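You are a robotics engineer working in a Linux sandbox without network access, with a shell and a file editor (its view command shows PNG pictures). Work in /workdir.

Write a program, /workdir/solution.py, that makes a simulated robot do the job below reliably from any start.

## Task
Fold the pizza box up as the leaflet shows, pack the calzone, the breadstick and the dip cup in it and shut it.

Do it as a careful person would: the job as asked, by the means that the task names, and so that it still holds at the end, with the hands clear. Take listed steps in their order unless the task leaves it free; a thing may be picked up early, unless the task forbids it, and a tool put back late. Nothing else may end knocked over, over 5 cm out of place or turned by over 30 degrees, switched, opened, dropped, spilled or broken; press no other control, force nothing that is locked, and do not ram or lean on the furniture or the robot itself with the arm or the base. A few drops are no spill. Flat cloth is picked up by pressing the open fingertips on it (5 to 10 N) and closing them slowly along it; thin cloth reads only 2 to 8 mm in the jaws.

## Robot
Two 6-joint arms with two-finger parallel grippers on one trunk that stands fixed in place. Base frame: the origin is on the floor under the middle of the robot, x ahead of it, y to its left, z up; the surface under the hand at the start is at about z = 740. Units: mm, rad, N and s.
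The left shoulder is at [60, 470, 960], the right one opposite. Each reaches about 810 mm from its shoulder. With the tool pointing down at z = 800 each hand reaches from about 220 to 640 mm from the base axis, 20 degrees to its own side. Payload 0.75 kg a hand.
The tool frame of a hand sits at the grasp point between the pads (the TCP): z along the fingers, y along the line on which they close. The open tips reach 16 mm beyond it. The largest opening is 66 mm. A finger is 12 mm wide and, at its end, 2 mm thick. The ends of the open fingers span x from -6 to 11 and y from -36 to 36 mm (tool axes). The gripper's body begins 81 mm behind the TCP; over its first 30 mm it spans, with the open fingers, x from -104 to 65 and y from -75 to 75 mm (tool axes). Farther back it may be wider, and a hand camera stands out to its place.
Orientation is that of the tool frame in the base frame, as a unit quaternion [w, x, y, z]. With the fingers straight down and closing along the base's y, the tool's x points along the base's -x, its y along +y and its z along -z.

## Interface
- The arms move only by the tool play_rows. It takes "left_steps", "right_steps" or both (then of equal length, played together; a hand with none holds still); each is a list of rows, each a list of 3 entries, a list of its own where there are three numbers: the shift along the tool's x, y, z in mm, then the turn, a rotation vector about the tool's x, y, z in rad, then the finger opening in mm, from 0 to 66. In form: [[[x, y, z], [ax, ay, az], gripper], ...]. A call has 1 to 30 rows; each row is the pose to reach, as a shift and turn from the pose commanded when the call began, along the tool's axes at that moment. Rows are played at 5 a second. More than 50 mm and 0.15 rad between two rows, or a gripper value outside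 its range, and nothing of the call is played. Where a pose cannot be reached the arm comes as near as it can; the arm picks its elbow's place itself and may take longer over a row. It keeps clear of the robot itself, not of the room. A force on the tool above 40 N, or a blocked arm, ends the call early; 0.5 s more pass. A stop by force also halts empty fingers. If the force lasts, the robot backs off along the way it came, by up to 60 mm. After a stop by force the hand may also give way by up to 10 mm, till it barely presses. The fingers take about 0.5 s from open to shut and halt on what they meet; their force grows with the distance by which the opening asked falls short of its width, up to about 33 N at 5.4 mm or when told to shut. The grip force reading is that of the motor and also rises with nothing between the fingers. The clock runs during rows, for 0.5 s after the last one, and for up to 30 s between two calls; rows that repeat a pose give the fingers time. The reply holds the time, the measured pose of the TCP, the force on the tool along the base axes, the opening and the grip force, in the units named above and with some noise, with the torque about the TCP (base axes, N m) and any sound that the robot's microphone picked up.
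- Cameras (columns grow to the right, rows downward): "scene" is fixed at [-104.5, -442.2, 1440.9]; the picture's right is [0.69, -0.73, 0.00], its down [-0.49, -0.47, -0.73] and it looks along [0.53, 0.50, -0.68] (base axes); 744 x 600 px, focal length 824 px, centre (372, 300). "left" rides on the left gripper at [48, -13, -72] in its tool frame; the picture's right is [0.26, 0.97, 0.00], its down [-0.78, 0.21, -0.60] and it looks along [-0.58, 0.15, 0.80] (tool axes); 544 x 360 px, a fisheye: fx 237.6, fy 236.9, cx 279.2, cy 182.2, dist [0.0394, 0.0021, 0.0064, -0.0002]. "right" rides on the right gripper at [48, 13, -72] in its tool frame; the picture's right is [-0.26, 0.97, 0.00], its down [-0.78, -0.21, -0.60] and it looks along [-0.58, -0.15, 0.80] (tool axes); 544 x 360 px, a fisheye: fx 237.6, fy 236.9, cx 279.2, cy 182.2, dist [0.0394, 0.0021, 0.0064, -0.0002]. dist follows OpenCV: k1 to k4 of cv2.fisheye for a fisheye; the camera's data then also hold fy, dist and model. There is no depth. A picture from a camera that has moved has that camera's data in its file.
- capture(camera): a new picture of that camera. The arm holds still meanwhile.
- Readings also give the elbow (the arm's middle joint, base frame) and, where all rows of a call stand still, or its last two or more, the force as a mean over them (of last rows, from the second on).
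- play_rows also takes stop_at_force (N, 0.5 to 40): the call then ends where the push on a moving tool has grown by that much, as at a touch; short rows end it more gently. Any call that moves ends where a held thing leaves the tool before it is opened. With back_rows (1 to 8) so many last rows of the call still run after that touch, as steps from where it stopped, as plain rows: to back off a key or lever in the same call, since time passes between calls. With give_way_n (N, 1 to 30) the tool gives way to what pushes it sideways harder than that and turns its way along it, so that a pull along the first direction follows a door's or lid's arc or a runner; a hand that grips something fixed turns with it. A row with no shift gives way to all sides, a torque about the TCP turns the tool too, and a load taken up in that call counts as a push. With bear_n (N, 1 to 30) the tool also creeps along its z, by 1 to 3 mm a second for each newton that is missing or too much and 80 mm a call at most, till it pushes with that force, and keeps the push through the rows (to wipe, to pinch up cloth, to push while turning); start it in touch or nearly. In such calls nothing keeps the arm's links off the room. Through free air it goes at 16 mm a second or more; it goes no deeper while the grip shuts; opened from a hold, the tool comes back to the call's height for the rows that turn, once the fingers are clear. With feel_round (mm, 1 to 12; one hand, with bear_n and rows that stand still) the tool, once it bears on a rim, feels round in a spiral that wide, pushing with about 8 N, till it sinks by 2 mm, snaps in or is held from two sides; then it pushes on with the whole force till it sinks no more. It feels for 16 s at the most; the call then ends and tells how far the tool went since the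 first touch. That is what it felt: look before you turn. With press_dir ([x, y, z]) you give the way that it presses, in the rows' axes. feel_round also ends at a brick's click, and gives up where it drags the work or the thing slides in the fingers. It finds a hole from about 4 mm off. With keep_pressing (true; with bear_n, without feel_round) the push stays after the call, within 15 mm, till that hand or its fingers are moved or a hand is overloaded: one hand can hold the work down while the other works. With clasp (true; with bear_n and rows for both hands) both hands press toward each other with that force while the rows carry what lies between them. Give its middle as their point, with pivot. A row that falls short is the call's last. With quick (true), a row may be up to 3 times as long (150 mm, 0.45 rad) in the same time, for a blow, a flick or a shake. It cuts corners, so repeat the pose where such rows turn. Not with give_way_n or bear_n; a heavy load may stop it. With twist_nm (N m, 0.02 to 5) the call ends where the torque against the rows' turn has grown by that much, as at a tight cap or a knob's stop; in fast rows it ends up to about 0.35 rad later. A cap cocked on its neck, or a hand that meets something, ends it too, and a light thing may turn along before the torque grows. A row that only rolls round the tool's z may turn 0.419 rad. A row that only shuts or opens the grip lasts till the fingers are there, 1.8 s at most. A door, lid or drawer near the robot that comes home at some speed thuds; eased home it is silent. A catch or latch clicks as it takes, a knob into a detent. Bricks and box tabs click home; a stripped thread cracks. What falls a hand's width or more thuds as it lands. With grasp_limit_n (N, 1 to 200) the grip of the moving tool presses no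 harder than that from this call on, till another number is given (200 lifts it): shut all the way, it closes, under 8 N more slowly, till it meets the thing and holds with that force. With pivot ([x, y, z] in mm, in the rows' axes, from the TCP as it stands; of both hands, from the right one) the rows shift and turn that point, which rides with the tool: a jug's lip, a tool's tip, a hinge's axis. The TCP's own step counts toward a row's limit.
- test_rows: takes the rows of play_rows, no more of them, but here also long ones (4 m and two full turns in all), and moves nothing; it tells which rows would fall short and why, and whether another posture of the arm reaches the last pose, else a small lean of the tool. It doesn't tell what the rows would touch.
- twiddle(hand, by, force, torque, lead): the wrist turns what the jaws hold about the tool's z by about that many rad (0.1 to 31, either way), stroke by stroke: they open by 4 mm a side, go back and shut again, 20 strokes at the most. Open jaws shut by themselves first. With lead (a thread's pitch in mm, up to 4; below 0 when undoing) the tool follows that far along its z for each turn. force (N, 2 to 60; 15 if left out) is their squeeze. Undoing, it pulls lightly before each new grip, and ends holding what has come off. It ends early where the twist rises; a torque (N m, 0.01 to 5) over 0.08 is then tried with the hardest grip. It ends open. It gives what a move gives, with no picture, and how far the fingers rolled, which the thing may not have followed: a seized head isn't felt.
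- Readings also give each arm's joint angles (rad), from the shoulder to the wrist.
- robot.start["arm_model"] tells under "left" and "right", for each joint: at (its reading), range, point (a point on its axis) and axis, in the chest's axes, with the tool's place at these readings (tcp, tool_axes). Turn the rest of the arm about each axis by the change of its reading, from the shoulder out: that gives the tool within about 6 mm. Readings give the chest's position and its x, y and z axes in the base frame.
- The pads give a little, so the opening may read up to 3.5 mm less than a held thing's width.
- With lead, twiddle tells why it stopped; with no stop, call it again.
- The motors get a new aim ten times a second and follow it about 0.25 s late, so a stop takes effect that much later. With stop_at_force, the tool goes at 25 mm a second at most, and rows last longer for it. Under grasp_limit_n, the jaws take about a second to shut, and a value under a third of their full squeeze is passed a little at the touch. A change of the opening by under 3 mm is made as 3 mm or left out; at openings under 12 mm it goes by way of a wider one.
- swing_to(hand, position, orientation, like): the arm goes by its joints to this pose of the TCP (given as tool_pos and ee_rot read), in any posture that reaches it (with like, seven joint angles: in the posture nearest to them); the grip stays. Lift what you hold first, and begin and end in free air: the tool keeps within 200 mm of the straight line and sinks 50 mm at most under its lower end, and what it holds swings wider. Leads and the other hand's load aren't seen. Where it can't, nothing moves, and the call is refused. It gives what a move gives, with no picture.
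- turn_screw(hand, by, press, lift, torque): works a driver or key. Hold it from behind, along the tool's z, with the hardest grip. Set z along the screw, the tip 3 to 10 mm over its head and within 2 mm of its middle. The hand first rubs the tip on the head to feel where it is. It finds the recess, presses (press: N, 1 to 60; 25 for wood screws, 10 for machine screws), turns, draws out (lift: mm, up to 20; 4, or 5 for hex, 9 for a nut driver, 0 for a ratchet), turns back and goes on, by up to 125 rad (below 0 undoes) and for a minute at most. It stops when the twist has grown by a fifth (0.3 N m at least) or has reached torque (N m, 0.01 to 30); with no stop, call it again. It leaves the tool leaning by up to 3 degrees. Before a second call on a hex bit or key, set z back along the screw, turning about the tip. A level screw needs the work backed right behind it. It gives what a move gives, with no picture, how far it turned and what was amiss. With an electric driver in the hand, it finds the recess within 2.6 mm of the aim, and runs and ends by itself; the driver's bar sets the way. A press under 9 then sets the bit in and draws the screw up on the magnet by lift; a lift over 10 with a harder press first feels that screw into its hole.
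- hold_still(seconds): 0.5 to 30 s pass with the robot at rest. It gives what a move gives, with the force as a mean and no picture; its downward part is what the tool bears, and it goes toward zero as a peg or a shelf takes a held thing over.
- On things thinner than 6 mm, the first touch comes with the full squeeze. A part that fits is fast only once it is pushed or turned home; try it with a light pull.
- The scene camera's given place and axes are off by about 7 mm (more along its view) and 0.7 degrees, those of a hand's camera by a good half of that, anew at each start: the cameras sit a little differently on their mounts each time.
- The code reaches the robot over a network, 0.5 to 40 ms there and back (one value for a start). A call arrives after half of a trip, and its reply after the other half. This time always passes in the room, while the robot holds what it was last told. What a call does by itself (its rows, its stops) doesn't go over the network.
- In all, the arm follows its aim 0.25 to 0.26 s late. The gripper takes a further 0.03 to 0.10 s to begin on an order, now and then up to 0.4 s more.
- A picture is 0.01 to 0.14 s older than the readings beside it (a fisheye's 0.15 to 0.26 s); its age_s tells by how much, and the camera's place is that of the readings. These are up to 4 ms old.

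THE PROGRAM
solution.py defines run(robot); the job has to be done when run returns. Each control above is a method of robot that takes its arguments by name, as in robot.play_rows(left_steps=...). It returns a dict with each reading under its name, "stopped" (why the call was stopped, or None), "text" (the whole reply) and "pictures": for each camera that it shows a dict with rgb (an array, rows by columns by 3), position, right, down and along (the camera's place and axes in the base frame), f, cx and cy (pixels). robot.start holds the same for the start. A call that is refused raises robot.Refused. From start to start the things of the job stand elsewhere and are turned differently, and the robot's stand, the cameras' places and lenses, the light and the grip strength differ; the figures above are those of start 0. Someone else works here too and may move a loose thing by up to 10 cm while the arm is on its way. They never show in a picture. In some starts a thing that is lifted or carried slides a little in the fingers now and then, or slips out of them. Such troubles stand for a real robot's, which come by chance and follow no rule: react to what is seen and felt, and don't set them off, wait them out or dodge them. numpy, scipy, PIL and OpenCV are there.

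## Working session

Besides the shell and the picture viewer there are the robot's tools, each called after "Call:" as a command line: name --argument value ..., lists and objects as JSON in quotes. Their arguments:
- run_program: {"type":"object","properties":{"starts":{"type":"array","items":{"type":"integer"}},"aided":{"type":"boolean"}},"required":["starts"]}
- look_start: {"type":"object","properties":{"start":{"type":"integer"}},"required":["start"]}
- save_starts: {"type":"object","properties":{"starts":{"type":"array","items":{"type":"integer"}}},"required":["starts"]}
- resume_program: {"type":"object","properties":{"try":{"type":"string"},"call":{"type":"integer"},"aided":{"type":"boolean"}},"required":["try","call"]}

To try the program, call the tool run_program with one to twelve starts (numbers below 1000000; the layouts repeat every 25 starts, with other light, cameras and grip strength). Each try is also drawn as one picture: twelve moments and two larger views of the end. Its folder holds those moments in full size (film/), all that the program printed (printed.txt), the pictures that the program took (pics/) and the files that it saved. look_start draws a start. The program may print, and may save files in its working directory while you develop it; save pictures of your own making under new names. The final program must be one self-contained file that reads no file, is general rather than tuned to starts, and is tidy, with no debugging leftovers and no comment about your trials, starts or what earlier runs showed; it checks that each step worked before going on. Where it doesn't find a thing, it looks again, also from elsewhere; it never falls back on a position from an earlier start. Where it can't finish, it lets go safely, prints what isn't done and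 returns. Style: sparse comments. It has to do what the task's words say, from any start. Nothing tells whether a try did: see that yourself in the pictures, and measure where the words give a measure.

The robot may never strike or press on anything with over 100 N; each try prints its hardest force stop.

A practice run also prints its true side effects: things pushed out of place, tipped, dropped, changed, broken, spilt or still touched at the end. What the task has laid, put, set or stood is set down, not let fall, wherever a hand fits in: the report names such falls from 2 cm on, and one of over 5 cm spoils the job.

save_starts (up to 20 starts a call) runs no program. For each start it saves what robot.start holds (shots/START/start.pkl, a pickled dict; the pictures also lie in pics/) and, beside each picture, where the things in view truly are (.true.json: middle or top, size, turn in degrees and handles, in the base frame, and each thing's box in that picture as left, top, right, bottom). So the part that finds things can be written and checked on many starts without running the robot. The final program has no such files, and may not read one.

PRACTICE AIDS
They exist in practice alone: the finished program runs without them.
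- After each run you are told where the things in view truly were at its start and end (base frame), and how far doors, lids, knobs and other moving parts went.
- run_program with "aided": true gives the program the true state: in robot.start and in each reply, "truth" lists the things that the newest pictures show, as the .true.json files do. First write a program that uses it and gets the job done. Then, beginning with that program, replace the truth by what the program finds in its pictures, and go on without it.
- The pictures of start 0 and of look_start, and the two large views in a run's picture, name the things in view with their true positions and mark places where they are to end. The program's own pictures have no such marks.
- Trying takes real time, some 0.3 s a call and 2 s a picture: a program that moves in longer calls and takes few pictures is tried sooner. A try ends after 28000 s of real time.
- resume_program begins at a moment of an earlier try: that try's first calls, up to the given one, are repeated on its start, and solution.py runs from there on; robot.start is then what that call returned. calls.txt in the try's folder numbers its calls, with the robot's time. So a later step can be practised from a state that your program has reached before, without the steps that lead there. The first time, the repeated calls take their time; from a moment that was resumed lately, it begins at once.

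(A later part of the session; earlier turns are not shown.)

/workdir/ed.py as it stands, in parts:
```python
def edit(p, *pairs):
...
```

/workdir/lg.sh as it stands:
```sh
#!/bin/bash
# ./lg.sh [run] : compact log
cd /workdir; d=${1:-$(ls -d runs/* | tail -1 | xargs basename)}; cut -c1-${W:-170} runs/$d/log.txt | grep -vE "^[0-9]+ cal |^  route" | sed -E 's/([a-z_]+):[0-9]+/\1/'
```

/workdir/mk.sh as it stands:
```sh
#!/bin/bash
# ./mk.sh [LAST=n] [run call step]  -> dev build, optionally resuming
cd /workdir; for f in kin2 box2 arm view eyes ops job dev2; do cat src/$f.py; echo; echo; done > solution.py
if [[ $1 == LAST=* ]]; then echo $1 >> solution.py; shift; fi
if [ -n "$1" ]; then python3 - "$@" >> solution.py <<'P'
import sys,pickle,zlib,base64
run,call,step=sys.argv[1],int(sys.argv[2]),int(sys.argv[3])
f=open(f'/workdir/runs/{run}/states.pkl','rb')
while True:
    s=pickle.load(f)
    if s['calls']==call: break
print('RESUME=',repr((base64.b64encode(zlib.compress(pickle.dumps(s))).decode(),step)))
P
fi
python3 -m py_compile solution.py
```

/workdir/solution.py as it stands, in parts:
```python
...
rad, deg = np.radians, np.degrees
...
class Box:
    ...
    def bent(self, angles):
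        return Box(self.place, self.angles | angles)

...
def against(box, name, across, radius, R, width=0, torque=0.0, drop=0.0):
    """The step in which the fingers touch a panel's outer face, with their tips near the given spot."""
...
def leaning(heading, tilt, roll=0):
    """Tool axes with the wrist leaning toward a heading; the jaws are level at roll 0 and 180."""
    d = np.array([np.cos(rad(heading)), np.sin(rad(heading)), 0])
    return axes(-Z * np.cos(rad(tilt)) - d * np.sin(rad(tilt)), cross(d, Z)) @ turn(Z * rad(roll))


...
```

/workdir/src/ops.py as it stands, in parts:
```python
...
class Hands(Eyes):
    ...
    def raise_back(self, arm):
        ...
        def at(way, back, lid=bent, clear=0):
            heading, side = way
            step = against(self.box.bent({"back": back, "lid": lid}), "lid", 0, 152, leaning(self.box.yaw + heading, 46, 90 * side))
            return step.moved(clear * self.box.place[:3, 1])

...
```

```bash
cd /workdir && cat src/box2.py src/main.py; cat src/dev2.py
```

```text
TABLE = 740.0
CARD = 3.0


def mirrored(half):
    return half + [(-x, y) for x, y in half[::-1]]


def blank():
    """Each panel's parent, outward direction, crease distance and outline on the flat blank."""
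    panels = {
        "base": (None, (0, 0), 0, mirrored([(86.5, -91.5), (86.5, 91.5)])),
        "front": ("base", (0, -1), 91.5, mirrored([(86.5, -142.6), (86.5, -91.5)])),
        "top": ("front", (0, -1), 142.6, mirrored([(83.8, -149.4), (83.8, -142.6)])),
        "inner": ("top", (0, -1), 149.4, mirrored([(80.8, -198.7), (83.8, -149.4)])),
        "back": ("base", (0, 1), 91.5, mirrored([(86.5, 91.5), (86.5, 142.8)])),
        "lid": ("back", (0, 1), 142.8, mirrored([(82, 142.8), (82, 316.2)])),
        "flap": ("lid", (0, 1), 316.2, mirrored([(77.4, 316.2), (65.5, 358.4)])),
    }
    for s, n in ((-1, "near "), (1, "far ")):
        for name, parent, out, crease, outline in (
            ("side", "base", (s, 0), 86.5, [(86.5, -88.2), (137.6, -88.2), (137.6, 88.2), (86.5, 88.2)]),
            ("front ear", n + "side", (0, -1), 88.2,
             [(88.5, -148), (125.7, -148), (135.7, -128.2), (135.7, -88.2), (88.5, -88.2)]),
            ("back ear", n + "side", (0, 1), 88.2,
             [(88.5, 88.2), (135.7, 88.2), (135.7, 126.8), (125.7, 146.6), (88.5, 146.6)]),
            ("wing", "lid", (s, 0), 82,
             [(82, 147), (94.6, 152.6), (105.9, 163.4), (115.7, 178.2), (125.1, 196.6), (125.1, 292.3), (82, 309.4)]),
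        ):
            panels[n + name] = (parent, out, crease, [(s * x, y) for x, y in outline[::s]])
    return {name: Panel(*p) for name, p in panels.items()}


class Panel:
    def __init__(self, parent, out, crease, outline):
        self.parent = parent
        self.out = np.array([*out, 0.0])
        self.along = np.cross(self.out, Z)
        self.hinge = self.out * crease + Z * CARD / 2
        self.outline = np.array(outline, float)
        self.span = (self.outline @ self.out[:2]).max() - crease
        self.length = np.ptp(self.outline @ self.along[:2])
        edge = np.roll(self.outline, -1, 0) - self.outline
        self.normals = edge[:, ::-1] * [1, -1] / np.linalg.norm(edge, axis=1)[:, None]
        self.reach = np.sum(self.normals * self.outline, 1)
        rim = [np.linspace(a, a + e, int(np.linalg.norm(e) / 9) + 1, endpoint=False) for a, e in zip(self.outline, edge)]
        grid = np.mgrid[-140:140:20, -200:360:20].reshape(2, -1).T
        self.rim = np.insert(np.vstack(rim), 2, CARD / 2, 1)
        self.cloud = np.insert(np.vstack([*rim, grid[self.covers(grid, -5)]]), 2, CARD / 2, 1)

    def point(self, across, radius, height=0.0):
        """A point of the flat blank: along the crease (as x or y), out from it and above the underside."""
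        return np.abs(self.along) * across + self.hinge + self.out * radius + Z * (height - CARD / 2)

    def covers(self, points, margin=0.0):
        return np.all(points[..., :2] @ self.normals.T - self.reach < margin, -1)


PANELS = blank()
CREASES = list(PANELS)[1:]
RIM = np.vstack([panel.rim for panel in PANELS.values()])
RIM_STEP = np.vstack([np.roll(panel.rim, -1, 0) - panel.rim for panel in PANELS.values()])
RIM_PANEL = np.concatenate([[i] * len(panel.rim) for i, panel in enumerate(PANELS.values())])


class Box:
    def __init__(self, place, angles=None):
        self.place = place
        self.angles = {name: 0.0 for name in PANELS} | (angles or {})
        self.frames, self.cloud = {}, None

    def bent(self, angles):
        return Box(self.place, self.angles | angles)

    def varied(self, x):
        """Shifted (mm) and turned (degrees) in its own axes, and with each crease bent further."""
        angles = {name: max(self.angles[name] + a, -80 if name.endswith("ear") else -5) for name, a in zip(CREASES, x[6:])}
        return Box(self.place @ pose(x[:3], turn(rad(x[3:6]))), angles)

    def on_table(self):
        return Box(pose([*self.place[:2, 3], TABLE], turn(Z * rad(self.yaw))), self.angles)

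    @property
    def yaw(self):
        return deg(np.arctan2(self.place[1, 0], self.place[0, 0]))

    def rim_frames(self):
        return np.array([self.frame(name) for name in PANELS])[RIM_PANEL]

    def frame(self, name):
        """From the flat blank to the room, for one panel."""
        panel = PANELS[name]
        if panel.parent is None:
            return self.place
        if name not in self.frames:
            self.frames[name] = self.frame(panel.parent) @ about(panel.hinge, panel.along, rad(self.angles[name]))
        return self.frames[name]

    def raised(self):
        """Points on the panels that stand off the table, and the panel of each."""
        if self.cloud is None:
            points = np.vstack([apply(self.frame(name), panel.cloud) for name, panel in PANELS.items()])
            names = np.concatenate([[name] * len(panel.cloud) for name, panel in PANELS.items()])
            high = points[:, 2] > TABLE + 8
            self.cloud = points[high], names[high]
        return self.cloud


def finger_points(width):
    """Points on the edges of both fingers, in the tool frame."""
    s = np.arange(0, 60, 1.5)
    return np.vstack([np.column_stack([x, side * (width / 2 + y), 16 - s])
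                      for x in (-3.5 - 0.28 * s, 8.5 + 0.17 * s) for y in (0.1 * s, 2 + 0.38 * s) for side in (-1, 1)])


def against(box, name, across, radius, R, width=0, torque=0.0, drop=0.0):
    """The step in which the fingers touch a panel's outer face, with their tips near the given spot."""
    panel, F = PANELS[name], box.frame(name)
    back = -F[:3, 2]
    if back[2] < 0:
        back = unit(back * [1, 1, 0])
    spot = apply(F, panel.point(across, radius))
    spot[2] = max(spot[2] - drop, TABLE + 5)
    T = pose(spot - R @ tip_corner(R, F[:3, 2], width), R)
    points = finger_points(width)
    flat, way = apply(inv(F) @ T, points), F[:3, :3].T @ back
    shift = flat[:, 2] / -way[2]
    flat += shift[:, None] * way
    shift -= 1000 * ~panel.covers(flat, 0.5)
    weight = np.exp((shift - shift.max()) / 0.5)
    weight /= weight.sum()
    T[:3, 3] += back * (shift.max() if shift.max() > -500 else 0)
    lever = max((weight @ flat - panel.hinge) @ panel.out, 20)
    push = F[:3, 2] * [1, 1, np.interp(F[2, 2], [-0.75, -0.3, 0, 0.1], [2.4, 1, 1, 0.55])]
    return Step(T, width, push / (push @ F[:3, 2]) * torque / lever, weight @ points, box)


def beside(step, name, margin):
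    """The step drawn back from a panel's outer face, so far that the fingers can rise past it."""
    F = step.box.frame(name)
    back = unit(-F[:3, 2] * [1, 1, 0])
    panel, fingers = apply(F, PANELS[name].cloud), apply(step.T, finger_points(step.width))
    near = (cdist(panel @ cross(back, Z)[:, None], fingers @ cross(back, Z)[:, None]) < 12) & (panel[:, 2:] > fingers[:, 2] - 4)
    overlap = (panel @ back)[:, None] - fingers @ back
    return step.moved(back * (overlap[near].max(initial=0) + margin))
def run(robot):
    job = Job(robot)
    for done, (step, _) in enumerate(STEPS):
        trouble = job.attempt(step)
        if trouble:
            print(f"Stopped: {trouble}. Not done: {', '.join(what for _, what in STEPS[done:])}.")
            return
    job.withdraw()
    print("The box is folded, packed and shut.")
import pickle, sys, time
np.set_printoptions(suppress=True, precision=1, linewidth=200)
TRUE_NAMES = {"front wall": "front", "wall top": "top", "inner wall": "inner", "back wall": "back", "lid flap": "flap"}
SHORT = {name: "".join(w[0] for w in name.split()) if " " in name else name[:2] for name in CREASES}


class Dev:
    """Logging and comparison with the truth; not part of the final program."""

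    def __init__(self, robot):
        self.T, self._old, self.views, self.calls, self.t0 = {}, {}, [], 0, time.time()
        self.file = open("log.txt", "w", buffering=1)
        super().__init__(robot)
        self.note(robot.start); self.changes()

    def say(self, *a):
        print(*a, file=self.file)

    def note(self, r):
        self.T.update({t["name"].replace("pizza box", "").strip(): t for t in r.get("truth", [])})

    def true_box(self):
        b = self.T.get("")
        if b is None: return self.box
        return Box(pose([b["centre"][0], b["centre"][1], 740], turn(Z * rad(b["yaw"]))),
                   {TRUE_NAMES.get(n, n).replace("left", "near").replace("right", "far").replace("lid wing", "wing"): t["now"] for n, t in self.T.items() if "now" in t})

    def changes(self):
        if "" not in self.T: return ""
        b = self.true_box()
        now = {"@": f"{b.place[0, 3]:.0f},{b.place[1, 3]:.0f},{b.yaw:.0f}" + (f" tilt{self.T['']['tilt']}" if self.T[""]["tilt"] else "")} | {SHORT[n]: f"{a + 0:.0f}".replace("-0", "0") for n, a in b.angles.items() if n != "base"}
        for n in ("calzone", "breadstick", "dip cup", "serving board"):
            if n in self.T: now[n[:3]] = str([int(v) for v in self.T[n]["centre"]] + [int(self.T[n]["yaw"]), int(self.T[n]["tilt"])]).replace(" ", "")
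        old, self._old = self._old, now
        return " ".join(f"{k}={v}" for k, v in now.items() if old.get(k, "0") != v)

    def where(self):
        f, names = sys._getframe(2), []
        while f and len(names) < 1:
            if f.f_code.co_name not in ("go", "do", "grip", "play", "rise", "take", "where", "snap", "view", "travel", "approach", "track", "<lambda>", "recover", "anchor"): names.append(f"{f.f_code.co_name}:{f.f_lineno}")
            f = f.f_back
        return "<".join(names)

    def take(self, r):
        super().take(r)
        self.note(r); self.calls += 1
        for h in (self.left, self.right): h.squeeze = r[h.name + "_gripper_force"]
        if r["stopped"]: self.say("  STOP", self.where(), str(r["stopped"])[:110], self.left.force.round(), self.right.force.round())
        odd = {key: v for key, v in r.items() if "reach" in key or "hear" in key}
        if odd: self.say("  ODD", str(odd)[:160])

    def play(self, plans, **k):
        ok = super().play(plans, **k)
        if sys._getframe(1).f_code.co_name != "travel":
            self.say(f"  {self.calls} {self.where()}", *[f"{h.name[0].upper()} e{(apply(h.at, h.step.point) - apply(h.step.T, h.step.point)).round().astype(int).tolist()} F{h.force.round().astype(int).tolist()} w{h.width:.1f}/{h.squeeze:.0f}".replace(", ", ",") for h in plans], self.changes())
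        return ok

    def go(self, arm, *goals, **k):
        if sys._getframe(1).f_code.co_name in globals().get("SPLIT", ()):
            for goal in goals: super().go(arm, goal, **k)
        else: super().go(arm, *goals, **k)

    def snap(self, arm):
        if self.calls > globals().get("MAXCALL", 9999): raise SystemExit
        r = self.robot.capture(camera=arm.name); self.note(r); self.calls += 1
        v = View(r["pictures"][arm.name], arm, self.other(arm))
        o = self.other(arm)
        v.log = dict(call=self.calls, where=self.where(), hand=arm.name, lens=v.lens | {"rgb": cv2.imencode(".png", v.lens["rgb"])[1]},
                     arms={h.name: dict(q=h.q, raw=h.raw, width=h.width, offset=h.offset, mount=h.mount) for h in (arm, o)},
                     box=(self.box.place, dict(self.box.angles)), true=(self.true_box().place, self.true_box().angles), T=dict(self.T), fixed=dict(self.fixed), tracks=[])
        with open("views.pkl", "ab") as f: pickle.dump(v.log, f)
        return v

    def compare(self, box, names=()):
        t = self.true_box()
        return f"d={(box.place[:2, 3] - t.place[:2, 3]).round().astype(int).tolist()} {box.yaw - t.yaw:.0f} ".replace(", ", ",") + " ".join(f"{SHORT[n]}={box.angles[n]:.0f}/{t.angles[n]:.0f}" for n in CREASES if n in names or abs(box.angles[n] - t.angles[n]) > 7)

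    def track(self, views, creases={}, shift=4, yaw=1.5):
        fit, view = super().track(views, creases, shift, yaw), views[-1]
        with open("views.pkl", "ab") as f: pickle.dump(dict(track=(self.calls, creases, shift, yaw)), f)
        self.say(f"{self.calls} {self.where()} {view.arm.name[0]} {fit.hits}/{fit.shown} s{100 * fit.stray:.0f}", self.compare(fit.box, [n for n in creases if creases[n] > 10]))
        return fit

    def adjust(self, sights):
        m = super().adjust(sights)
        self.last_adjust = f"{len(sights)} misfit {m:.1f} " + self.compare(self.box)
        self.say(self.calls, "cal", sights[-1][0].arm.name[0], sights[-1][1].hits, self.last_adjust)
        return m

    def calibrate(self):
        super().calibrate()
        for h in (self.left, self.right): self.say(h.name, (h.offset * 100).round(1).tolist(), h.mount[:3].round(1).tolist(), deg(h.mount[3:]).round(1).tolist())
        self.say("edge", self.edge)
        pickle.dump(self.bare, open("bare.pkl", "wb"))
        print("cal", self.last_adjust, "edge", self.edge)

    def find_food(self, view, *a):
        found = super().find_food(view, *a)
        self.say(self.calls, "food", *[f"{n[:3]} d={(it.foot - [*self.T[n]['centre'][:2], self.T[n]['foot_top_z'][0]]).round(1).tolist()} h={(it.heading - self.T[n]['yaw'] + 90) % 180 - 90:.0f} m{it.misfit:.2f}" if n in self.T else n for n, it in found.items()])
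        return found

    def until(self, what, done, act, look, tries=5):
        def logged():
            if self.calls > globals().get("MAXCALL", 9999): raise SystemExit
            self.say("==", what, "call", self.calls, "t", int(time.time() - self.t0))
            self.save()
            try:
                act()
            except Stuck as e:
                self.say("!!", type(e).__name__, e); print("!!", self.calls, what, e)
                raise
        super().until(what, done, logged, look, tries)

    def plan(self, arm, ways, steps_of, what, *a, **k):
        way = super().plan(arm, ways, steps_of, what, *a, **k)
        self.say("  plan", what, [w for w in (way if isinstance(way, tuple) else [way]) if np.ndim(w) < 2], *["stacked" for w in (way if isinstance(way, tuple) else []) if np.ndim(w) == 2 and abs(w[2, 1]) > .1])
        return way

    def route(self, arm, goal, width):
        t = time.process_time()
        path = super().route(arm, goal, width)
        room = min(self.off_box(*arm.balls(q, width), self.box) for q in path)
        self.say("  route", self.where(), len(path), f"room {room:.0f} cpu {time.process_time() - t:.1f}")
        return path

    def withdraw(self):
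        self.say("!! withdraw", sys.exc_info()[1])
        super().withdraw()

    def drag(self, goal, *a):
        self.say("== drag to", goal[:2, 3].round(), "call", self.calls)
        try:
            super().drag(goal, *a)
        except Stuck as e:
            self.say("!!", type(e).__name__, e)
            raise

    def carry(self, goal, *a):
        self.say("== carry to", goal[:2, 3].round(), a[0].name, a[1], "call", self.calls)
        try:
            super().carry(goal, *a)
        except Stuck as e:
            self.say("!!", type(e).__name__, e)
            raise

    KEEP = "handled tall packed bare edge things loose fixed card_yellow ideal behind clicks calls T".split()

    def save(self):
        state = {k: getattr(self, k) for k in self.KEEP} | {"box": (self.box.place, self.box.angles)}
        for h in (self.left, self.right):
            state[h.name] = {k: v for k, v in vars(h).items() if k not in ("chain", "step")} | {"step": vars(h.step) | {"box": None}}
        with open("states.pkl", "ab") as f: pickle.dump(state, f)

    def restore(self, state):
        for k in self.KEEP: setattr(self, k, state.get(k, getattr(self, k)))
        self.seen = self.box = Box(*state["box"])
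        for h in (self.left, self.right):
            vars(h).update({k: v for k, v in state[h.name].items() if k != "step"}); h.step = Step(**state[h.name]["step"])


class G(Dev, Job):
    pass


def run(robot, state=None, first=0, last=99):
    if "RESUME" in globals():
        import base64, zlib
        state, first = pickle.loads(zlib.decompress(base64.b64decode(RESUME[0]))), RESUME[1]
        robot.start.setdefault("pictures", {})
        for h in ("left", "right"): robot.start["pictures"].setdefault(h, {"position": np.zeros(3)})
    g = G(robot)
    import cProfile; prof = cProfile.Profile()
    if "PROFILE" in globals(): prof.enable()
    if state: g.restore(state); g.changes()
    try:
        for i, (step, what) in list(enumerate(STEPS))[first:globals().get("LAST", 99)]:
            g.say("######", i, what, "call", g.calls)
            if i: g.save()
            trouble = g.attempt(step)
            if trouble: raise Stuck(trouble)
        g.withdraw()
        print("ALL DONE")
    except (Stuck, SystemExit) as e:
        print("STUCK in", what, e); g.say("STUCK", e)
    g._old = {}
    if "PROFILE" in globals(): prof.disable(); prof.dump_stats("prof.out")
    print(g.calls, "calls", int(time.time() - g.t0), "s", g.changes())
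```

```bash
cd /workdir && cat src/arm.py; grep -n "" runs/100_start321/log.txt | sed -n '/###### 6/,$p' | cut -c1-190 | head -60
```

```text
STIFFNESS = np.array([75, 300, 310, 58, 115, 12]) * 1000
TIP = np.array([2.5, 0, 16])
PLATFORM = (175, 833)
BODY = np.array([(0, -52, -97, 27), (0, 52, -97, 27), (0, -18, -103, 32), (0, 18, -103, 32), (-79, 0, -105, 29),
                 (-45, 0, -115, 26), (48, 0, -82, 22), (0, 0, -135, 38), (0, 0, -168, 36), (0, 0, -200, 38)], float)
NOTHING = np.zeros((1, 3)), np.zeros(1)
KNUCKLES = np.array([14, 26, 40, 56, 74])


class Stuck(Exception):
    """The work cannot go on from here."""


class Again(Stuck):
    """This attempt went wrong; look, and make another."""


class NoWay(Stuck):
    """A piece of work is out of reach; ease() tells its merit with the box elsewhere."""

    def __init__(self, text, ease):
        super().__init__(text)
        self.ease = ease


class Step:
    """A tool pose with its opening, the force to exert at a point of the tool, and the box's shape by then."""

    def __init__(self, T, width, push=(0, 0, 0), point=TIP, box=None):
        self.T, self.width, self.box = T, width, box
        self.push, self.point = np.array(push, float), np.array(point, float)

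    def toward(self, other, s):
        point = self.point + s * (other.point - self.point)
        T = blend(self.T @ pose(self.point), other.T @ pose(other.point), s) @ pose(-point)
        return Step(T, self.width + s * (other.width - self.width), self.push + s * (other.push - self.push), point)

    def moved(self, shift=(0, 0, 0), width=None, push=(0, 0, 0)):
        return Step(pose(shift) @ self.T, self.width if width is None else width, push, self.point, self.box)


def finger(p, R, width, side=0, push=(0, 0, 0), order=None):
    """The step that puts one fingertip (or the middle between them) at p."""
    point = TIP + Y * side * width / 2
    return Step(pose(p - R @ point, R), width if order is None else order, push, point)


def tip_corner(R, direction, width):
    """The point of the fingertips that is foremost in a direction."""
    return TIP + np.clip(8 * direction @ R, -1, 1) * [6, width / 2 + 2, 0]


def corner(p, R, width, push=(0, 0, 0)):
    """The step that puts the lowest corner of the fingertips at p."""
    point = tip_corner(R, -Z, width)
    return Step(pose(p - R @ point, R), width, push, point)


def leaning(heading, tilt, roll=0):
    """Tool axes with the wrist leaning toward a heading; the jaws are level at roll 0 and 180."""
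    d = np.array([np.cos(rad(heading)), np.sin(rad(heading)), 0])
    return axes(-Z * np.cos(rad(tilt)) - d * np.sin(rad(tilt)), cross(d, Z)) @ turn(Z * rad(roll))


class Arm:
    def __init__(self, start, name):
        self.name = name
        self.chain = Chain(start["arm_model"][name], np.array(start["chest position"]))
        self.offset, self.mount, self.balance = np.zeros(6), np.zeros(6), None
        self.low = np.maximum(self.chain.limits[:, 0], [-9, -9, 0.3, -9, 0.2, -9])
        self.high = np.minimum(self.chain.limits[:, 1], [9, 9, 2.6, 9, 2.1, 9])
        self.read(start)
        self.eye = apply(inv(self.raw), start["pictures"][name]["position"])
        self.sync()

    def read(self, reply):
        w, x, y, z = reply[self.name + "_ee_rot"]
        self.joints = list(reply[self.name + "_joint angles"])
        self.q = np.array(self.joints)[self.chain.used]
        self.raw = pose(reply[self.name + "_tool_pos"], Rotation.from_quat([x, y, z, w]).as_matrix())
        self.force = np.array(reply[self.name + "_wrist_force"])
        self.width = reply[self.name + "_width"]

    @property
    def at(self):
        return self.chain.tool(self.q + self.offset) @ inv(self.chain.tool(self.q)) @ self.raw

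    def correct(self, offset, mount):
        self.aim, self.strain = self.aim + offset - self.offset, self.strain + offset - self.offset
        self.offset, self.mount = offset, mount
        self.step = Step(self.chain.tool(self.aim), self.step.width)

    def sync(self):
        self.step = Step(self.at, self.width)
        self.aim = self.strain = self.q + self.offset
        self.side = np.zeros(6)
        self.command, self.anchored = self.raw, False

    def room(self, q):
        """How far the joints are from their limits."""
        return min((q - self.offset - self.low).min(), (self.high - q + self.offset).min())

    def balls(self, q, width):
        """Spheres that cover the fingers, the hand and the arm."""
        elbow, wrist, T, _ = self.chain.links(q)
        s = np.r_[KNUCKLES, KNUCKLES]
        side = np.repeat([-1, 1], len(KNUCKLES))
        fingers = np.column_stack([2.5 - 0.055 * s, side * (width / 2 + 0.2 * s), 16 - s, 4.5 + 0.19 * s])
        hand = np.vstack([fingers, BODY])
        links = [a + (b - a) * k for a, b in ((wrist, elbow), (elbow, self.chain.shoulder)) for k in np.arange(1, 7) / 6]
        return np.vstack([apply(T, hand[:, :3]), links]), np.r_[hand[:, 3], np.full(len(links), 42)]

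    def posture(self, step, near=None):
        q = self.chain.solve(step.T)
        if q is None or near is not None and np.abs(q - near).max() > 0.9:
            raise Stuck(f"the {self.name} arm cannot reach {step.T[:3, 3].round()}")
        return q

    def lead(self, step):
        """The pose to command so that the soft arm ends in the step, with its force."""
        q = self.posture(step, self.aim)
        elbow, wrist, T, axis = self.chain.links(q)
        pivot = np.array([self.chain.shoulder] * 2 + [elbow] + [wrist] * 3)
        bend = np.cross(apply(T, step.point) - pivot, step.push)
        bend = np.sum(axis * bend, 1) / STIFFNESS
        load = np.sum(axis * np.cross(wrist + 90 * T[:3, 2] - pivot, -Z), 1) / 1000
        strain = q + 0.05 * bend
        self.side = np.clip(self.side + (strain - self.strain) / 0.001, -1, 1)
        self.aim, self.step, self.strain = q, step, strain
        sag = load * [0, 0.041, 0.027, 0.11, 0.04, 0]
        rub = np.array([0.0016, 0.004 + 0.021 * abs(load[1]), 0.007, 0.0036, 0.0037, 0.0035])
        rub *= np.where(self.side * bend < 0, np.maximum(0, 1 - np.abs(bend) / rub), 1)
        return self.chain.tool(q - self.offset - sag + bend + rub * self.side)

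    def line(self, goals, pace=25, angle=0.1):
        a, steps = self.step, []
        for b in goals:
            d, t = gap(a.T, b.T)
            n = int(max(d / pace, t / angle, np.linalg.norm(b.push - a.push) / 6)) + 1
            steps += [a.toward(b, (i + 1) / n) for i in range(n)]
            a = b
        return steps


class Rig:
    """Moves both arms, clear of each other and of the room."""

    def __init__(self, robot):
        self.robot = robot
        self.left, self.right = Arm(robot.start, "left"), Arm(robot.start, "right")
        self.box = None
        self.behind, self.aisle = 560, -80
        self.loose, self.packed = np.empty((0, 4)), {}
        self.clicks = 0

    def other(self, arm):
        return self.right if arm is self.left else self.left

    def take(self, reply):
        self.left.read(reply)
        self.right.read(reply)
        self.clicks += str(reply.get("heard", "")).count("click")

    def anchor(self, arm):
        """Make the commanded pose known again; rows are counted from it."""
        command = arm.lead(arm.step)
        x, y, z, w = Rotation.from_matrix(command[:3, :3]).as_quat()
        try:
            reply = self.robot.swing_to(hand=arm.name, position=command[:3, 3].tolist(), orientation=[w, x, y, z], like=arm.joints)
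        except self.robot.Refused:
            return
        self.take(reply)
        if reply["stopped"]:
            arm.sync()
        else:
            arm.command, arm.anchored = command, True

    def recover(self, moved):
        """A stop lets both arms go slack: anchor them, and bring an arm that stood still back to its work."""
        kept = {arm: arm.step for arm in (self.left, self.right) if arm not in moved}
        for arm in (self.left, self.right):
            arm.sync()
        for arm in (self.left, self.right):
            self.anchor(arm)
        for arm, step in kept.items():
            if np.any(step.push):
                self.play({arm: arm.line([step.moved(), step], 5)}, again=False)

    def play(self, plans, again=True, **options):
        """Play steps on one or both arms; False if that was cut short."""
        rows, last = [], {arm: arm.command for arm in plans}
        for j in range(max(map(len, plans.values()))):
            steps = {arm: plan[min(j, len(plan) - 1)] for arm, plan in plans.items()}
            poses = {arm: arm.lead(step) for arm, step in steps.items()}
            n = int(max(np.max(np.array(gap(last[arm], poses[arm])) / (48, 0.145)) for arm in plans)) + 1
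            rows += [{arm: (blend(last[arm], poses[arm], (i + 1) / n), steps[arm].width) for arm in plans} for i in range(n)]
            last = poses
        for i in range(0, len(rows), 30):
            part, call = rows[i:i + 30], {}
            for arm in plans:
                moves = [(inv(arm.command) @ row[arm][0], row[arm][1]) for row in part]
                call[arm.name + "_steps"] = [[D[:3, 3].tolist(), turn_of(D[:3, :3]).tolist(), float(np.clip(width, 0, 66))]
                                             for D, width in moves]
                arm.command = part[-1][arm][0]
            reply = self.robot.play_rows(**call, **options)
            self.take(reply)
            if reply["stopped"] or any("out of reach" in key for key in reply):
                self.recover(plans if again else (self.left, self.right))
                return False
        return True

    def do(self, plans, **options):
        if not self.play(plans, **options):
            raise Again("a move was cut short")

    def go(self, arm, *goals, pace=25, angle=0.1, **options):
        self.do({arm: arm.line(goals, pace, angle)}, **options)

    def grip(self, arm, width, rows=2, **options):
        self.do({arm: [arm.step.moved(width=width, push=arm.step.push)] * rows}, **options)

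    @staticmethod
    def apart(a, b):
        return (cdist(a[0], b[0]) - a[1][:, None] - b[1]).min() - 10

    def clearance(self, arm, q, width, box=None, touch=(), beside=None):
        """The least room to spare around the arm, in mm; the fingers may touch the named panels."""
        centre, radius = arm.balls(q, width)
        n = 2 * len(KNUCKLES)
        x, z = centre[:, 0], centre[:, 2]
        out = np.column_stack([x - PLATFORM[0], z - PLATFORM[1]])
        platform = np.linalg.norm(np.maximum(out, 0), axis=1) + np.minimum(out.max(1), 0)
        leaflet = (self.behind + 0.75 * (z - TABLE) - x) * 0.8
        leaflet += np.maximum(0, self.aisle - centre[:, 1]) * 3
        room = [(platform - radius).min() - 4, (leaflet - radius).min(), (z - radius)[n:].min() - TABLE - 8]
        room.append((np.linalg.norm(centre - arm.chain.shoulder, axis=1) - radius)[:n + len(BODY)].min() - 130)
        if beside is None:
            beside = self.other(arm).balls(self.other(arm).aim, self.other(arm).step.width)
        room.append(self.apart((centre, radius), beside))
        box = box or self.box
        for balls in [self.loose] + [np.c_[apply(box.place, balls[:, :3]), balls[:, 3]] for balls in self.packed.values()]:
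            room.append((cdist(centre, balls[:, :3]) - radius[:, None] - balls[:, 3]).min(initial=99) - 4)
        return min(*room, self.off_box(centre, radius, box, touch))

    @staticmethod
    def off_box(centre, radius, box, touch=()):
        """The room between the hand's spheres and the raised panels."""
        if box is None:
            return np.inf
        points, names = box.raised()
        n = 2 * len(KNUCKLES)
        apart = cdist(centre[:n + len(BODY)], points) - radius[:n + len(BODY), None]
        apart[n:] -= 5
        apart[:n, np.isin(names, touch)] = np.inf
        return apart.min(initial=np.inf)

    def merit(self, arm, steps, touch=(), beside=None):
        """How comfortably the arm can go through the steps; below zero it cannot."""
        merit, last = 1.0, None
        for step in steps:
            q = arm.chain.solve(step.T)
            if q is None or last is not None and np.abs(q - last).max() > 2:
                return -9
            merit, last = min(merit, (arm.room(q) - 0.03) / 0.15), q
            if merit < 0:
                return merit - 1
        for step in steps:
            merit = min(merit, self.clearance(arm, arm.chain.solve(step.T), step.width, step.box, touch, beside) / 15)
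            if merit < -1:
                break
        return merit

    def choose(self, arm, ways, steps_of, touch=(), beside=None):
        """Of (cost, way) pairs, the way with the best merit for its cost; None if none is possible."""
        best, found = -np.inf, None
        for cost, way in sorted(ways, key=lambda pair: pair[0]):
            if 1 - cost <= best:
                break
            merit = self.merit(arm, steps_of(way), touch, beside)
            if merit >= 0 and merit - cost > best:
                best, found = merit - cost, way
        return found

    def route(self, arm, goal, width):
        """Joint postures that lead to the goal through free air, with a wide berth round the box if there is one."""
        def between(a, b, fine=1.0):
            n = int(np.abs((b - a) / [0.045, 0.045, 0.045, 0.09, 0.09, 0.11]).max() * fine) + 1
            return [a + (b - a) * (i + 1) / n for i in range(n)]

        def passable(q):
            p = arm.chain.tool(q)[:3, 3]
            wanted = min(berth, *[room + np.linalg.norm(p - end) / 6 for end, room in ends])
            return p[2] > floor and self.off_box(*arm.balls(q, width), self.box) >= wanted and self.clearance(arm, q, width) >= least

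        def free(a, b):
            return all(map(passable, between(a, b, 0.8)))

        start = arm.aim
        ends = [(arm.chain.tool(q)[:3, 3], self.off_box(*arm.balls(q, width), self.box) - 4) for q in (start, goal)]
        least = min(10, self.clearance(arm, start, width) - 2, self.clearance(arm, goal, width) - 2)
        floor = min(TABLE + 70, *[end[2] - 4 for end, _ in ends])
        for berth in (28, least):
            if free(start, goal):
                return between(start, goal)
            random = np.random.default_rng(0)
            for scatter in np.linspace(0.1, 1, 150):
                lift = scatter * random.normal([-0.3, -0.5, 0.1, 0, 0, 0], [0.3, 0.25, 0.25, 0.3, 0.3, 0.3])
                share = random.uniform(0, 0.5)
                a, b = (np.clip(start + (goal - start) * s + lift, arm.low + 0.15, arm.high - 0.15) for s in (share, 1 - share))
                if free(start, a) and free(b, goal) and free(a, b):
                    return between(start, a) + between(a, b) + between(b, goal)
        raise Stuck(f"the {arm.name} arm finds no free way")

    def park(self, arm):
        self.travel(arm, Step(pose([330, 440 * np.sign(arm.chain.shoulder[1]), 960], axes(-Z, Y)), 40))

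    def travel(self, arm, goal):
        q, other = arm.posture(goal), self.other(arm)
        if self.apart(arm.balls(q, goal.width), other.balls(other.aim, other.step.width)) < 0 and not np.any(other.step.push):
            self.park(other)
        for _ in range(3):
            if not arm.anchored:
                self.anchor(arm)
            path = self.route(arm, q, max(goal.width, arm.step.width))
            steps = [Step(arm.chain.tool(p), goal.width) for p in [arm.aim, *path, q]]
            if self.play({arm: steps}) and arm.anchored:
                arm.step = goal
                return
        raise Stuck(f"the {arm.name} arm is held up on its way")
488:###### 6 the back wall call 461
489:== fold the back call 461 t 1559
490:  route lift_lid:1479 34 room 48 cpu 0.0
491:464 glance:936 l 32/36 s0 d=[-5,5] -0 
492:  465 lift_lid:1480 L e[-1,2,0] F[1,0,3] w21.8/0 
493:  466 take_card:1109 L e[-1,2,-1] F[-1,0,3] w1.9/31 
494:  467 lift_lid:1483 L e[0,3,-1] F[5,-3,-3] w1.9/31 ba=19 li=4 ns=89 nbe=84 fs=89
495:  468 lift_lid:1484 L e[0,1,1] F[0,-2,-6] w21.8/0 ba=9
496:  route inspect:951 12 room 74 cpu 0.0
497:  route inspect:951 32 room 161 cpu 0.0
498:473 inspect:955 l 152/180 s2 d=[-3,5] 0 ba=10/9 li=-3/-2
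499:473 inspect:955 l 152/181 s2 d=[-3,5] 0 ba=10/9 li=-3/-2
500:  route inspect:951 20 room 173 cpu 0.0
501:475 inspect:955 l 172/184 s0 d=[-3,4] 0 ba=9/9 li=-1/-2
502:== fold the back call 475 t 1640
503:  plan raise the back wall [90, -1]
504:  476 let_go:1106 R e[-1,0,-1] F[8,14,-4] w6.0/0 li=-2
505:  plan hold the box [(0, -10)]
506:  route hold:1130 28 room 59 cpu 0.0
507:478 glance:936 r 33/33 s0 d=[-5,3] -0 
508:  479 hold:1131 R e[-1,-1,0] F[-6,-9,4] w6.0/0 
509:  480 hold:1132 R e[-1,0,-2] F[-1,-2,19] w6.0/0 
510:  route raise_back:1501 30 room 30 cpu 0.0
511:483 glance:936 l 66/67 s0 d=[-7,4] -0 
512:  484 raise_back:1502 L e[0,1,0] F[-5,-1,4] w0.0/20 
513:  486 raise_back:1505 L e[-1,0,-2] F[1,-2,3] w0.0/19 li=25 fl=72 fbe=85
514:  487 raise_back:1506 L e[1,1,-2] F[1,0,-4] w0.0/19 ba=10 fl=69 fbe=82
515:  route inspect:951 28 room 36 cpu 0.0
516:  route inspect:951 26 room 108 cpu 0.0
517:491 inspect:955 l 165/180 s0 d=[-3,3] -0 ba=10/10 li=22/25
518:== fold the back call 491 t 1722
519:  route raise_back:1501 27 room 32 cpu 0.0
520:493 glance:936 l 60/75 s1 d=[-4,2] -0 
521:  494 raise_back:1502 L e[-1,0,0] F[1,1,4] w0.0/24 li=22
522:  496 raise_back:1505 L e[-1,-1,1] F[2,0,3] w0.0/24 @=381,90,0 ba=11 li=27 fl=72
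523:  497 raise_back:1506 L e[-1,1,-3] F[2,0,-5] w0.0/24 ba=10 fl=68
524:  route inspect:951 28 room 35 cpu 0.0
525:  route inspect:951 26 room 109 cpu 0.0
526:501 inspect:955 l 180/195 s0 d=[-3,3] -0 ba=10/10 li=23/27
527:== fold the back call 501 t 1790
528:  route raise_back:1501 28 room 33 cpu 0.0
529:503 glance:936 l 57/71 s1 d=[-5,2] -0 
530:  504 raise_back:1502 L e[-1,-1,1] F[2,2,4] w0.0/24 li=23
531:  506 raise_back:1505 L e[0,-1,-1] F[1,-1,3] w0.0/24 ba=11 li=29 fl=72
532:  507 raise_back:1506 L e[0,0,0] F[0,0,-6] w0.0/24 ba=9 fl=69
533:  route inspect:951 28 room 34 cpu 0.0
534:  route inspect:951 26 room 109 cpu 0.0
535:511 inspect:955 l 171/186 s0 d=[-4,3] -0 ba=9/9 li=24/29
536:== fold the back call 511 t 1855
537:  route raise_back:1501 28 room 33 cpu 0.0
538:513 glance:936 l 58/72 s1 d=[-6,3] -0 
539:  514 raise_back:1502 L e[1,-2,-1] F[1,-1,3] w0.0/6 li=24
540:  516 raise_back:1505 L e[1,0,1] F[1,-1,2] w0.0/6 ba=12 li=30 fl=71
541:  517 raise_back:1506 L e[2,1,0] F[0,1,-5] w0.0/7 ba=9 fl=68
542:  route inspect:951 28 room 35 cpu 0.0
543:  route inspect:951 26 room 109 cpu 0.0
544:521 inspect:955 l 167/181 s0 d=[-4,3] -1 ba=10/9 li=24/30
545:== fold the back call 521 t 1923
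546:  route raise_back:1501 28 room 32 cpu 0.0
547:523 glance:936 l 57/72 s1 d=[-4,2] -0 
```

```bash
cd /workdir && cat runs/101_start321/log.txt | cut -c1-190 | head -50; ls runs/101_start321 runs/100_start321
```

```text
###### 6 the back wall call 475
== fold the back call 475 t 0
  plan raise the back wall [90, -1]
  476 let_go:1106 R e[-2,0,-1] F[7,12,-3] w6.0/0 
  plan hold the box [(0, -10)]
  route hold:1130 28 room 59 cpu 0.0
478 glance:936 r 33/33 s0 d=[-5,2] 0 
  479 hold:1131 R e[-1,0,0] F[-6,-10,4] w6.0/0 
  480 hold:1132 R e[-1,0,-2] F[2,1,21] w6.0/0 
  route raise_back:1501 30 room 30 cpu 0.0
483 glance:936 l 69/69 s0 d=[-7,4] -0 
  484 raise_back:1502 L e[-1,-1,-1] F[-6,-3,2] w0.0/20 
  485 raise_back:1502 L e[-1,-1,1] F[-5,-2,4] w0.0/19 
  486 raise_back:1505 L e[-2,-1,-1] F[7,2,-7] w0.0/19 
  487 raise_back:1505 L e[0,5,-3] F[5,4,-6] w0.0/19 li=1
  488 raise_back:1505 L e[1,6,0] F[3,2,-4] w0.0/20 li=8
  489 raise_back:1505 L e[2,3,1] F[1,2,-5] w0.0/19 li=10 nbe=85
  490 raise_back:1505 L e[2,1,0] F[1,2,-5] w0.0/19 li=13
  491 raise_back:1505 L e[2,0,0] F[1,1,-6] w0.0/19 li=12
  492 raise_back:1505 L e[2,1,1] F[-7,4,0] w0.0/19 ba=80
  493 raise_back:1505 L e[0,1,0] F[-7,5,1] w0.0/19 ba=90 li=11
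  494 raise_back:1505 L e[1,2,-1] F[-6,5,1] w0.0/19 li=22
  495 raise_back:1505 L e[2,1,-1] F[-6,6,1] w0.0/19 li=35
  496 raise_back:1505 L e[0,0,1] F[8,-4,-2] w0.0/19 li=23
  497 raise_back:1505 L e[2,1,1] F[9,-3,-3] w0.0/19 li=20
  498 raise_back:1505 L e[0,-1,0] F[2,-1,2] w0.0/19 li=16
  499 raise_back:1505 L e[0,-1,-1] F[0,-1,2] w0.0/19 li=13
  500 raise_back:1506 L e[-1,-1,-1] F[-6,-1,2] w0.0/19 li=12 fbe=85
  501 raise_back:1506 L e[0,0,1] F[1,0,-5] w0.0/19 ba=38
  route inspect:951 28 room 36 cpu 0.0
  route inspect:951 26 room 108 cpu 0.0
505 inspect:955 l 160/178 s0 d=[-3,4] 0 ba=38/38 li=13/12
!! withdraw None
  506 back_off:1654 R e[0,0,1] F[-3,-5,3] w20.0/0 
  507 back_off:1659 R e[2,2,1] F[7,9,-5] w20.0/0 
  route park:577 22 room 78 cpu 0.0
  route park:577 27 room 47 cpu 0.0
runs/100_start321:
bare.pkl
calls.txt
film
film.png
log.txt
pics
printed.txt
solution.py
states.pkl
views.pkl

runs/101_start321:
calls.txt
film
film.png
log.txt
pics
printed.txt
solution.py
states.pkl
views.pkl
```

```bash
cd /workdir && cat ed.py && python3 - <<'P'
from ed import edit
edit('src/ops.py', '''            step = against(self.box.bent({"back": back, "lid": lid}), "lid", 0, 152, leaning(self.box.yaw + heading, 46, 90 * side))
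''', '''            drop = 24 * (1 - np.sin(rad(min(back + lid, 90))))
            step = against(self.box.bent({"back": back, "lid": lid}), "lid", 0, 152, leaning(self.box.yaw + heading, 46, 90 * side), drop=drop)
''')
P
./mk.sh LAST=7 100_start321 475 6; echo 'SPLIT=["raise_back"]' >> solution.py; echo 'MAXCALL=520' >> solution.py
```

```text
def edit(p, *pairs):
    s=open(p).read()
    for a,b in pairs:
        if isinstance(a,tuple):
            i=s.index(a[0]); j=s.index(a[1],i) if a[1] else len(s); s=s[:i]+b+s[j:]
        else:
            assert a in s,(p,a); s=s.replace(a,b)
    open(p,'w').write(s)Traceback (most recent call last):
  File "<stdin>", line 2, in <module>
  File "/workdir/ed.py", line 3, in edit
    for a,b in pairs:
        ^^^
ValueError: too many values to unpack (expected 2)
```

```bash
cd /workdir && python3 - <<'P'
from ed import edit
edit('src/ops.py', ('''            step = against(self.box.bent({"back": back, "lid": lid}), "lid", 0, 152, leaning(self.box.yaw + heading, 46, 90 * side))
''', '''            drop = 24 * (1 - np.sin(rad(min(back + lid, 90))))
            step = against(self.box.bent({"back": back, "lid": lid}), "lid", 0, 152, leaning(self.box.yaw + heading, 46, 90 * side), drop=drop)
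'''))
P
./mk.sh LAST=7 100_start321 475 6; echo 'SPLIT=["raise_back"]' >> solution.py; echo 'MAXCALL=520' >> solution.py; grep -c "drop=drop" solution.py
```

```text
1
```

Call:
resume_program --try "runs/100_start321" --call 475 --aided true

```text
start 321: the program ran to its end; ended at 1164 s after 34 calls; force stops 0; side effects: none; picture: runs/102_start321/film.png
truly, at the start (base frame, mm): pizza box middle [435.0, 245.0, 741.0], turned -33.0 degrees; calzone middle [571.0, -77.0, 761.0], turned 101.0 degrees; pizza box inside top [436.0, 246.0, 743.0], turned -33.0 degrees; breadstick middle [486.0, -83.0, 760.0], turned 88.0 degrees; dip cup middle [407.0, -88.0, 762.0], turned 104.0 degrees; serving board middle [486.0, -83.0, 745.0], turned 94.0 degrees; pizza box inner wall middle [340.0, 99.0, 741.0], turned to 0.0 degrees (shut 90.0, open 0.0); pizza box wall top middle [355.0, 122.0, 741.0], turned to -0.0 degrees (shut 90.0, open 0.0); pizza box left front ear middle [277.0, 208.0, 741.0], turned to -0.0 degrees (shut 90.0, open 0.0); pizza box right front ear middle [465.0, 85.0, 741.0], turned to -0.0 degrees (shut 90.0, open 0.0); pizza box front wall middle [371.0, 147.0, 741.0], turned to -0.0 degrees (shut 90.0, open 0.0); pizza box left side middle [342.0, 306.0, 741.0], turned to 0.0 degrees (shut 90.0, open 0.0); pizza box right side middle [529.0, 183.0, 741.0], turned to 0.0 degrees (shut 90.0, open 0.0); pizza box left back ear middle [406.0, 404.0, 741.0], turned to 0.0 degrees (shut 90.0, open 0.0); pizza box back wall middle [500.0, 343.0, 741.0], turned to -0.0 degrees (shut 90.0, open 0.0); pizza box right back ear middle [593.0, 281.0, 741.0], turned to 0.0 degrees (shut 90.0, open 0.0)
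truly, at the end (base frame, mm): pizza box middle [379.0, 90.0, 741.0], turned 0.0 degrees; calzone middle [571.0, -77.0, 761.0], turned 101.0 degrees; pizza box inside top [379.0, 92.0, 743.0], turned 0.0 degrees; breadstick middle [486.0, -83.0, 760.0], turned 88.0 degrees; dip cup middle [407.0, -88.0, 762.0], turned 104.0 degrees; pizza box lid flap middle [379.0, 325.0, 921.0], turned to 71.1 degrees (shut 90.0, open 0.0); pizza box lid middle [379.0, 279.0, 838.0], turned to 11.7 degrees (shut 90.0, open 0.0); pizza box left lid wing middle [297.0, 266.0, 853.0], turned to 90.1 degrees (shut 90.0, open 0.0); pizza box right lid wing middle [461.0, 266.0, 853.0], turned to 90.4 degrees (shut 90.0, open 0.0); pizza box back wall middle [379.0, 202.0, 757.0], turned to 37.2 degrees (shut 90.0, open 0.0); pizza box left back ear middle [321.0, 181.0, 767.0], turned to 85.1 degrees (shut 90.0, open 0.0); pizza box right back ear middle [437.0, 181.0, 767.0], turned to 85.0 degrees (shut 90.0, open 0.0); pizza box left side middle [292.0, 90.0, 767.0], turned to 89.3 degrees (shut 90.0, open 0.0); pizza box right side middle [466.0, 90.0, 767.0], turned to 89.3 degrees (shut 90.0, open 0.0); scrap tray middle [420.0, 810.0, 751.0], turned -90.0 degrees; serving board middle [486.0, -83.0, 745.0], turned 94.0 degrees
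truly, parts that move: pizza box inner wall turns from 90 (shut) to 0 (open) degrees: 0 at the start, 0 to 88.1 on the way, 88.1 at the end; pizza box wall top turns from 90 (shut) to 0 (open) degrees: -0 at the start, -0 to 91.2 on the way, 91.1 at the end; pizza box left front ear turns from 90 (shut) to 0 (open) degrees: -0 at the start, -0 to 89.6 on the way, 89.6 at the end; pizza box right front ear turns from 90 (shut) to 0 (open) degrees: -0 at the start, -0 to 89.6 on the way, 89.6 at the end; pizza box front wall turns from 90 (shut) to 0 (open) degrees: -0 at the start, -0 to 89.4 on the way, 89.4 at the end; pizza box left side turns from 90 (shut) to 0 (open) degrees: 0 at the start, 0 to 89.3 on the way, 89.3 at the end; pizza box right side turns from 90 (shut) to 0 (open) degrees: 0 at the start, 0 to 89.3 on the way, 89.3 at the end; pizza box left back ear turns from 90 (shut) to 0 (open) degrees: 0 at the start, 0 to 85.1 on the way, 85.1 at the end
ALL DONE
509 calls 119 s @=379,90,0 fr=89 to=91 in=88 ba=37 li=12 fl=71 ns=89 nfe=90 nbe=85 nw=90 fs=89 ffe=90 fbe=85 fw=90 cal=[571,-77,761,101,0] bre=[486,-83,760,88,0] dip=[407,-88,762,104,0] ser=[486,-83,745,94,0]
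```

```bash
cd /workdir && ./lg.sh | sed -n 8,32p
```

```text
  480 hold R e[-1,0,-1] F[0,-1,20] w6.0/0 
483 glance l 58/58 s0 d=[-7,5] -1 
  484 raise_back L e[-1,0,-1] F[-6,-3,1] w0.0/19 
  485 raise_back L e[-1,-1,0] F[-5,-2,4] w0.0/19 
  486 raise_back L e[-2,1,-2] F[5,4,-7] w0.0/20 
  487 raise_back L e[0,1,-3] F[7,3,-6] w0.0/19 li=1
  488 raise_back L e[0,1,-1] F[5,1,-6] w0.0/19 li=8
  489 raise_back L e[1,2,0] F[1,1,-6] w0.0/19 li=9
  490 raise_back L e[1,0,-1] F[0,2,-6] w0.0/19 li=12
  491 raise_back L e[2,0,-1] F[2,0,-4] w0.0/19 
  492 raise_back L e[1,1,1] F[-6,4,1] w0.0/19 ba=80
  493 raise_back L e[0,1,-1] F[-6,5,1] w0.0/19 ba=90 li=11
  494 raise_back L e[1,2,-1] F[-6,5,1] w0.0/19 li=22
  495 raise_back L e[2,1,-2] F[-6,5,2] w0.0/19 li=35
  496 raise_back L e[0,0,0] F[7,-4,-2] w0.0/19 li=23
  497 raise_back L e[2,1,1] F[8,-3,-2] w0.0/19 li=19
  498 raise_back L e[0,-1,0] F[1,-1,3] w0.0/19 li=16
  499 raise_back L e[0,0,-1] F[0,-1,2] w0.0/19 li=13
  500 raise_back L e[-1,-1,-1] F[-7,-2,1] w0.0/20 li=12 nbe=85 fbe=85
  501 raise_back L e[-1,0,1] F[2,0,-6] w0.0/19 ba=38
505 inspect l 165/178 s0 d=[-3,1] 0 ba=35/38 li=14/12
!! withdraw None
  506 back_off R e[1,0,0] F[-4,-6,3] w20.0/0 @=379,90,0 ba=37
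  507 back_off R e[1,3,1] F[7,9,-4] w20.0/0 
```

```bash
cd /workdir && ./mk.sh LAST=7 100_start321 491 6; echo 'SPLIT=["raise_back"]' >> solution.py; echo 'MAXCALL=515' >> solution.py
```

```text
(no output)
```

Call:
resume_program --try "runs/100_start321" --call 491 --aided true

```text
start 321: the program ran to its end; ended at 1184 s after 25 calls; force stops 0; side effects: wp box is still touched; picture: runs/103_start321/film.png
truly, at the start (base frame, mm): pizza box middle [435.0, 245.0, 741.0], turned -33.0 degrees; calzone middle [571.0, -77.0, 761.0], turned 101.0 degrees; pizza box inside top [436.0, 246.0, 743.0], turned -33.0 degrees; breadstick middle [486.0, -83.0, 760.0], turned 88.0 degrees; dip cup middle [407.0, -88.0, 762.0], turned 104.0 degrees; serving board middle [486.0, -83.0, 745.0], turned 94.0 degrees; pizza box inner wall middle [340.0, 99.0, 741.0], turned to 0.0 degrees (shut 90.0, open 0.0); pizza box wall top middle [355.0, 122.0, 741.0], turned to -0.0 degrees (shut 90.0, open 0.0); pizza box left front ear middle [277.0, 208.0, 741.0], turned to -0.0 degrees (shut 90.0, open 0.0); pizza box right front ear middle [465.0, 85.0, 741.0], turned to -0.0 degrees (shut 90.0, open 0.0); pizza box front wall middle [371.0, 147.0, 741.0], turned to -0.0 degrees (shut 90.0, open 0.0); pizza box left side middle [342.0, 306.0, 741.0], turned to 0.0 degrees (shut 90.0, open 0.0); pizza box right side middle [529.0, 183.0, 741.0], turned to 0.0 degrees (shut 90.0, open 0.0); pizza box left back ear middle [406.0, 404.0, 741.0], turned to 0.0 degrees (shut 90.0, open 0.0); pizza box back wall middle [500.0, 343.0, 741.0], turned to -0.0 degrees (shut 90.0, open 0.0); pizza box right back ear middle [593.0, 281.0, 741.0], turned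 to 0.0 degrees (shut 90.0, open 0.0)
truly, at the end (base frame, mm): pizza box middle [381.0, 90.0, 741.0], turned 0.0 degrees; calzone middle [571.0, -77.0, 761.0], turned 101.0 degrees; pizza box inside top [381.0, 92.0, 743.0], turned 0.0 degrees; breadstick middle [486.0, -83.0, 760.0], turned 88.0 degrees; dip cup middle [407.0, -88.0, 762.0], turned 104.0 degrees; pizza box inner wall middle [380.0, 5.0, 767.0], turned to 88.1 degrees (shut 90.0, open 0.0); pizza box front wall middle [380.0, -2.0, 767.0], turned to 89.4 degrees (shut 90.0, open 0.0); pizza box wall top middle [380.0, 1.0, 792.0], turned to 91.1 degrees (shut 90.0, open 0.0); pizza box left side middle [294.0, 91.0, 767.0], turned to 89.3 degrees (shut 90.0, open 0.0); pizza box right side middle [467.0, 89.0, 767.0], turned to 89.3 degrees (shut 90.0, open 0.0); pizza box right front ear middle [438.0, 1.0, 767.0], turned to 89.6 degrees (shut 90.0, open 0.0); pizza box left back ear middle [323.0, 182.0, 767.0], turned to 83.7 degrees (shut 90.0, open 0.0); pizza box right back ear middle [440.0, 182.0, 767.0], turned to 82.5 degrees (shut 90.0, open 0.0); pizza box back wall middle [381.0, 207.0, 745.0], turned to 8.8 degrees (shut 90.0, open 0.0); serving board middle [486.0, -83.0, 745.0], turned 94.0 degrees; pizza box lid middle [382.0, 306.0, 794.0], turned to 22.1 degrees (shut 90.0, open 0.0)
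truly, parts that move: pizza box inner wall turns from 90 (shut) to 0 (open) degrees: 0 at the start, 0 to 88.1 on the way, 88.1 at the end; pizza box wall top turns from 90 (shut) to 0 (open) degrees: -0 at the start, -0 to 91.2 on the way, 91.1 at the end; pizza box left front ear turns from 90 (shut) to 0 (open) degrees: -0 at the start, -0 to 89.6 on the way, 89.6 at the end; pizza box right front ear turns from 90 (shut) to 0 (open) degrees: -0 at the start, -0 to 89.6 on the way, 89.6 at the end; pizza box front wall turns from 90 (shut) to 0 (open) degrees: -0 at the start, -0 to 89.4 on the way, 89.4 at the end; pizza box left side turns from 90 (shut) to 0 (open) degrees: 0 at the start, 0 to 89.3 on the way, 89.3 at the end; pizza box right side turns from 90 (shut) to 0 (open) degrees: 0 at the start, 0 to 89.3 on the way, 89.3 at the end; pizza box left back ear turns from 90 (shut) to 0 (open) degrees: 0 at the start, 0 to 85.1 on the way, 83.7 at the end
STUCK in the back wall 
516 calls 73 s @=381,90,0 fr=89 to=91 in=88 ba=9 li=22 fl=69 ns=89 nfe=90 nbe=84 nw=90 fs=89 ffe=90 fbe=82 fw=90 cal=[571,-77,761,101,0] bre=[486,-83,760,88,0] dip=[407,-88,762,104,0] ser=[486,-83,745,94,0]
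```

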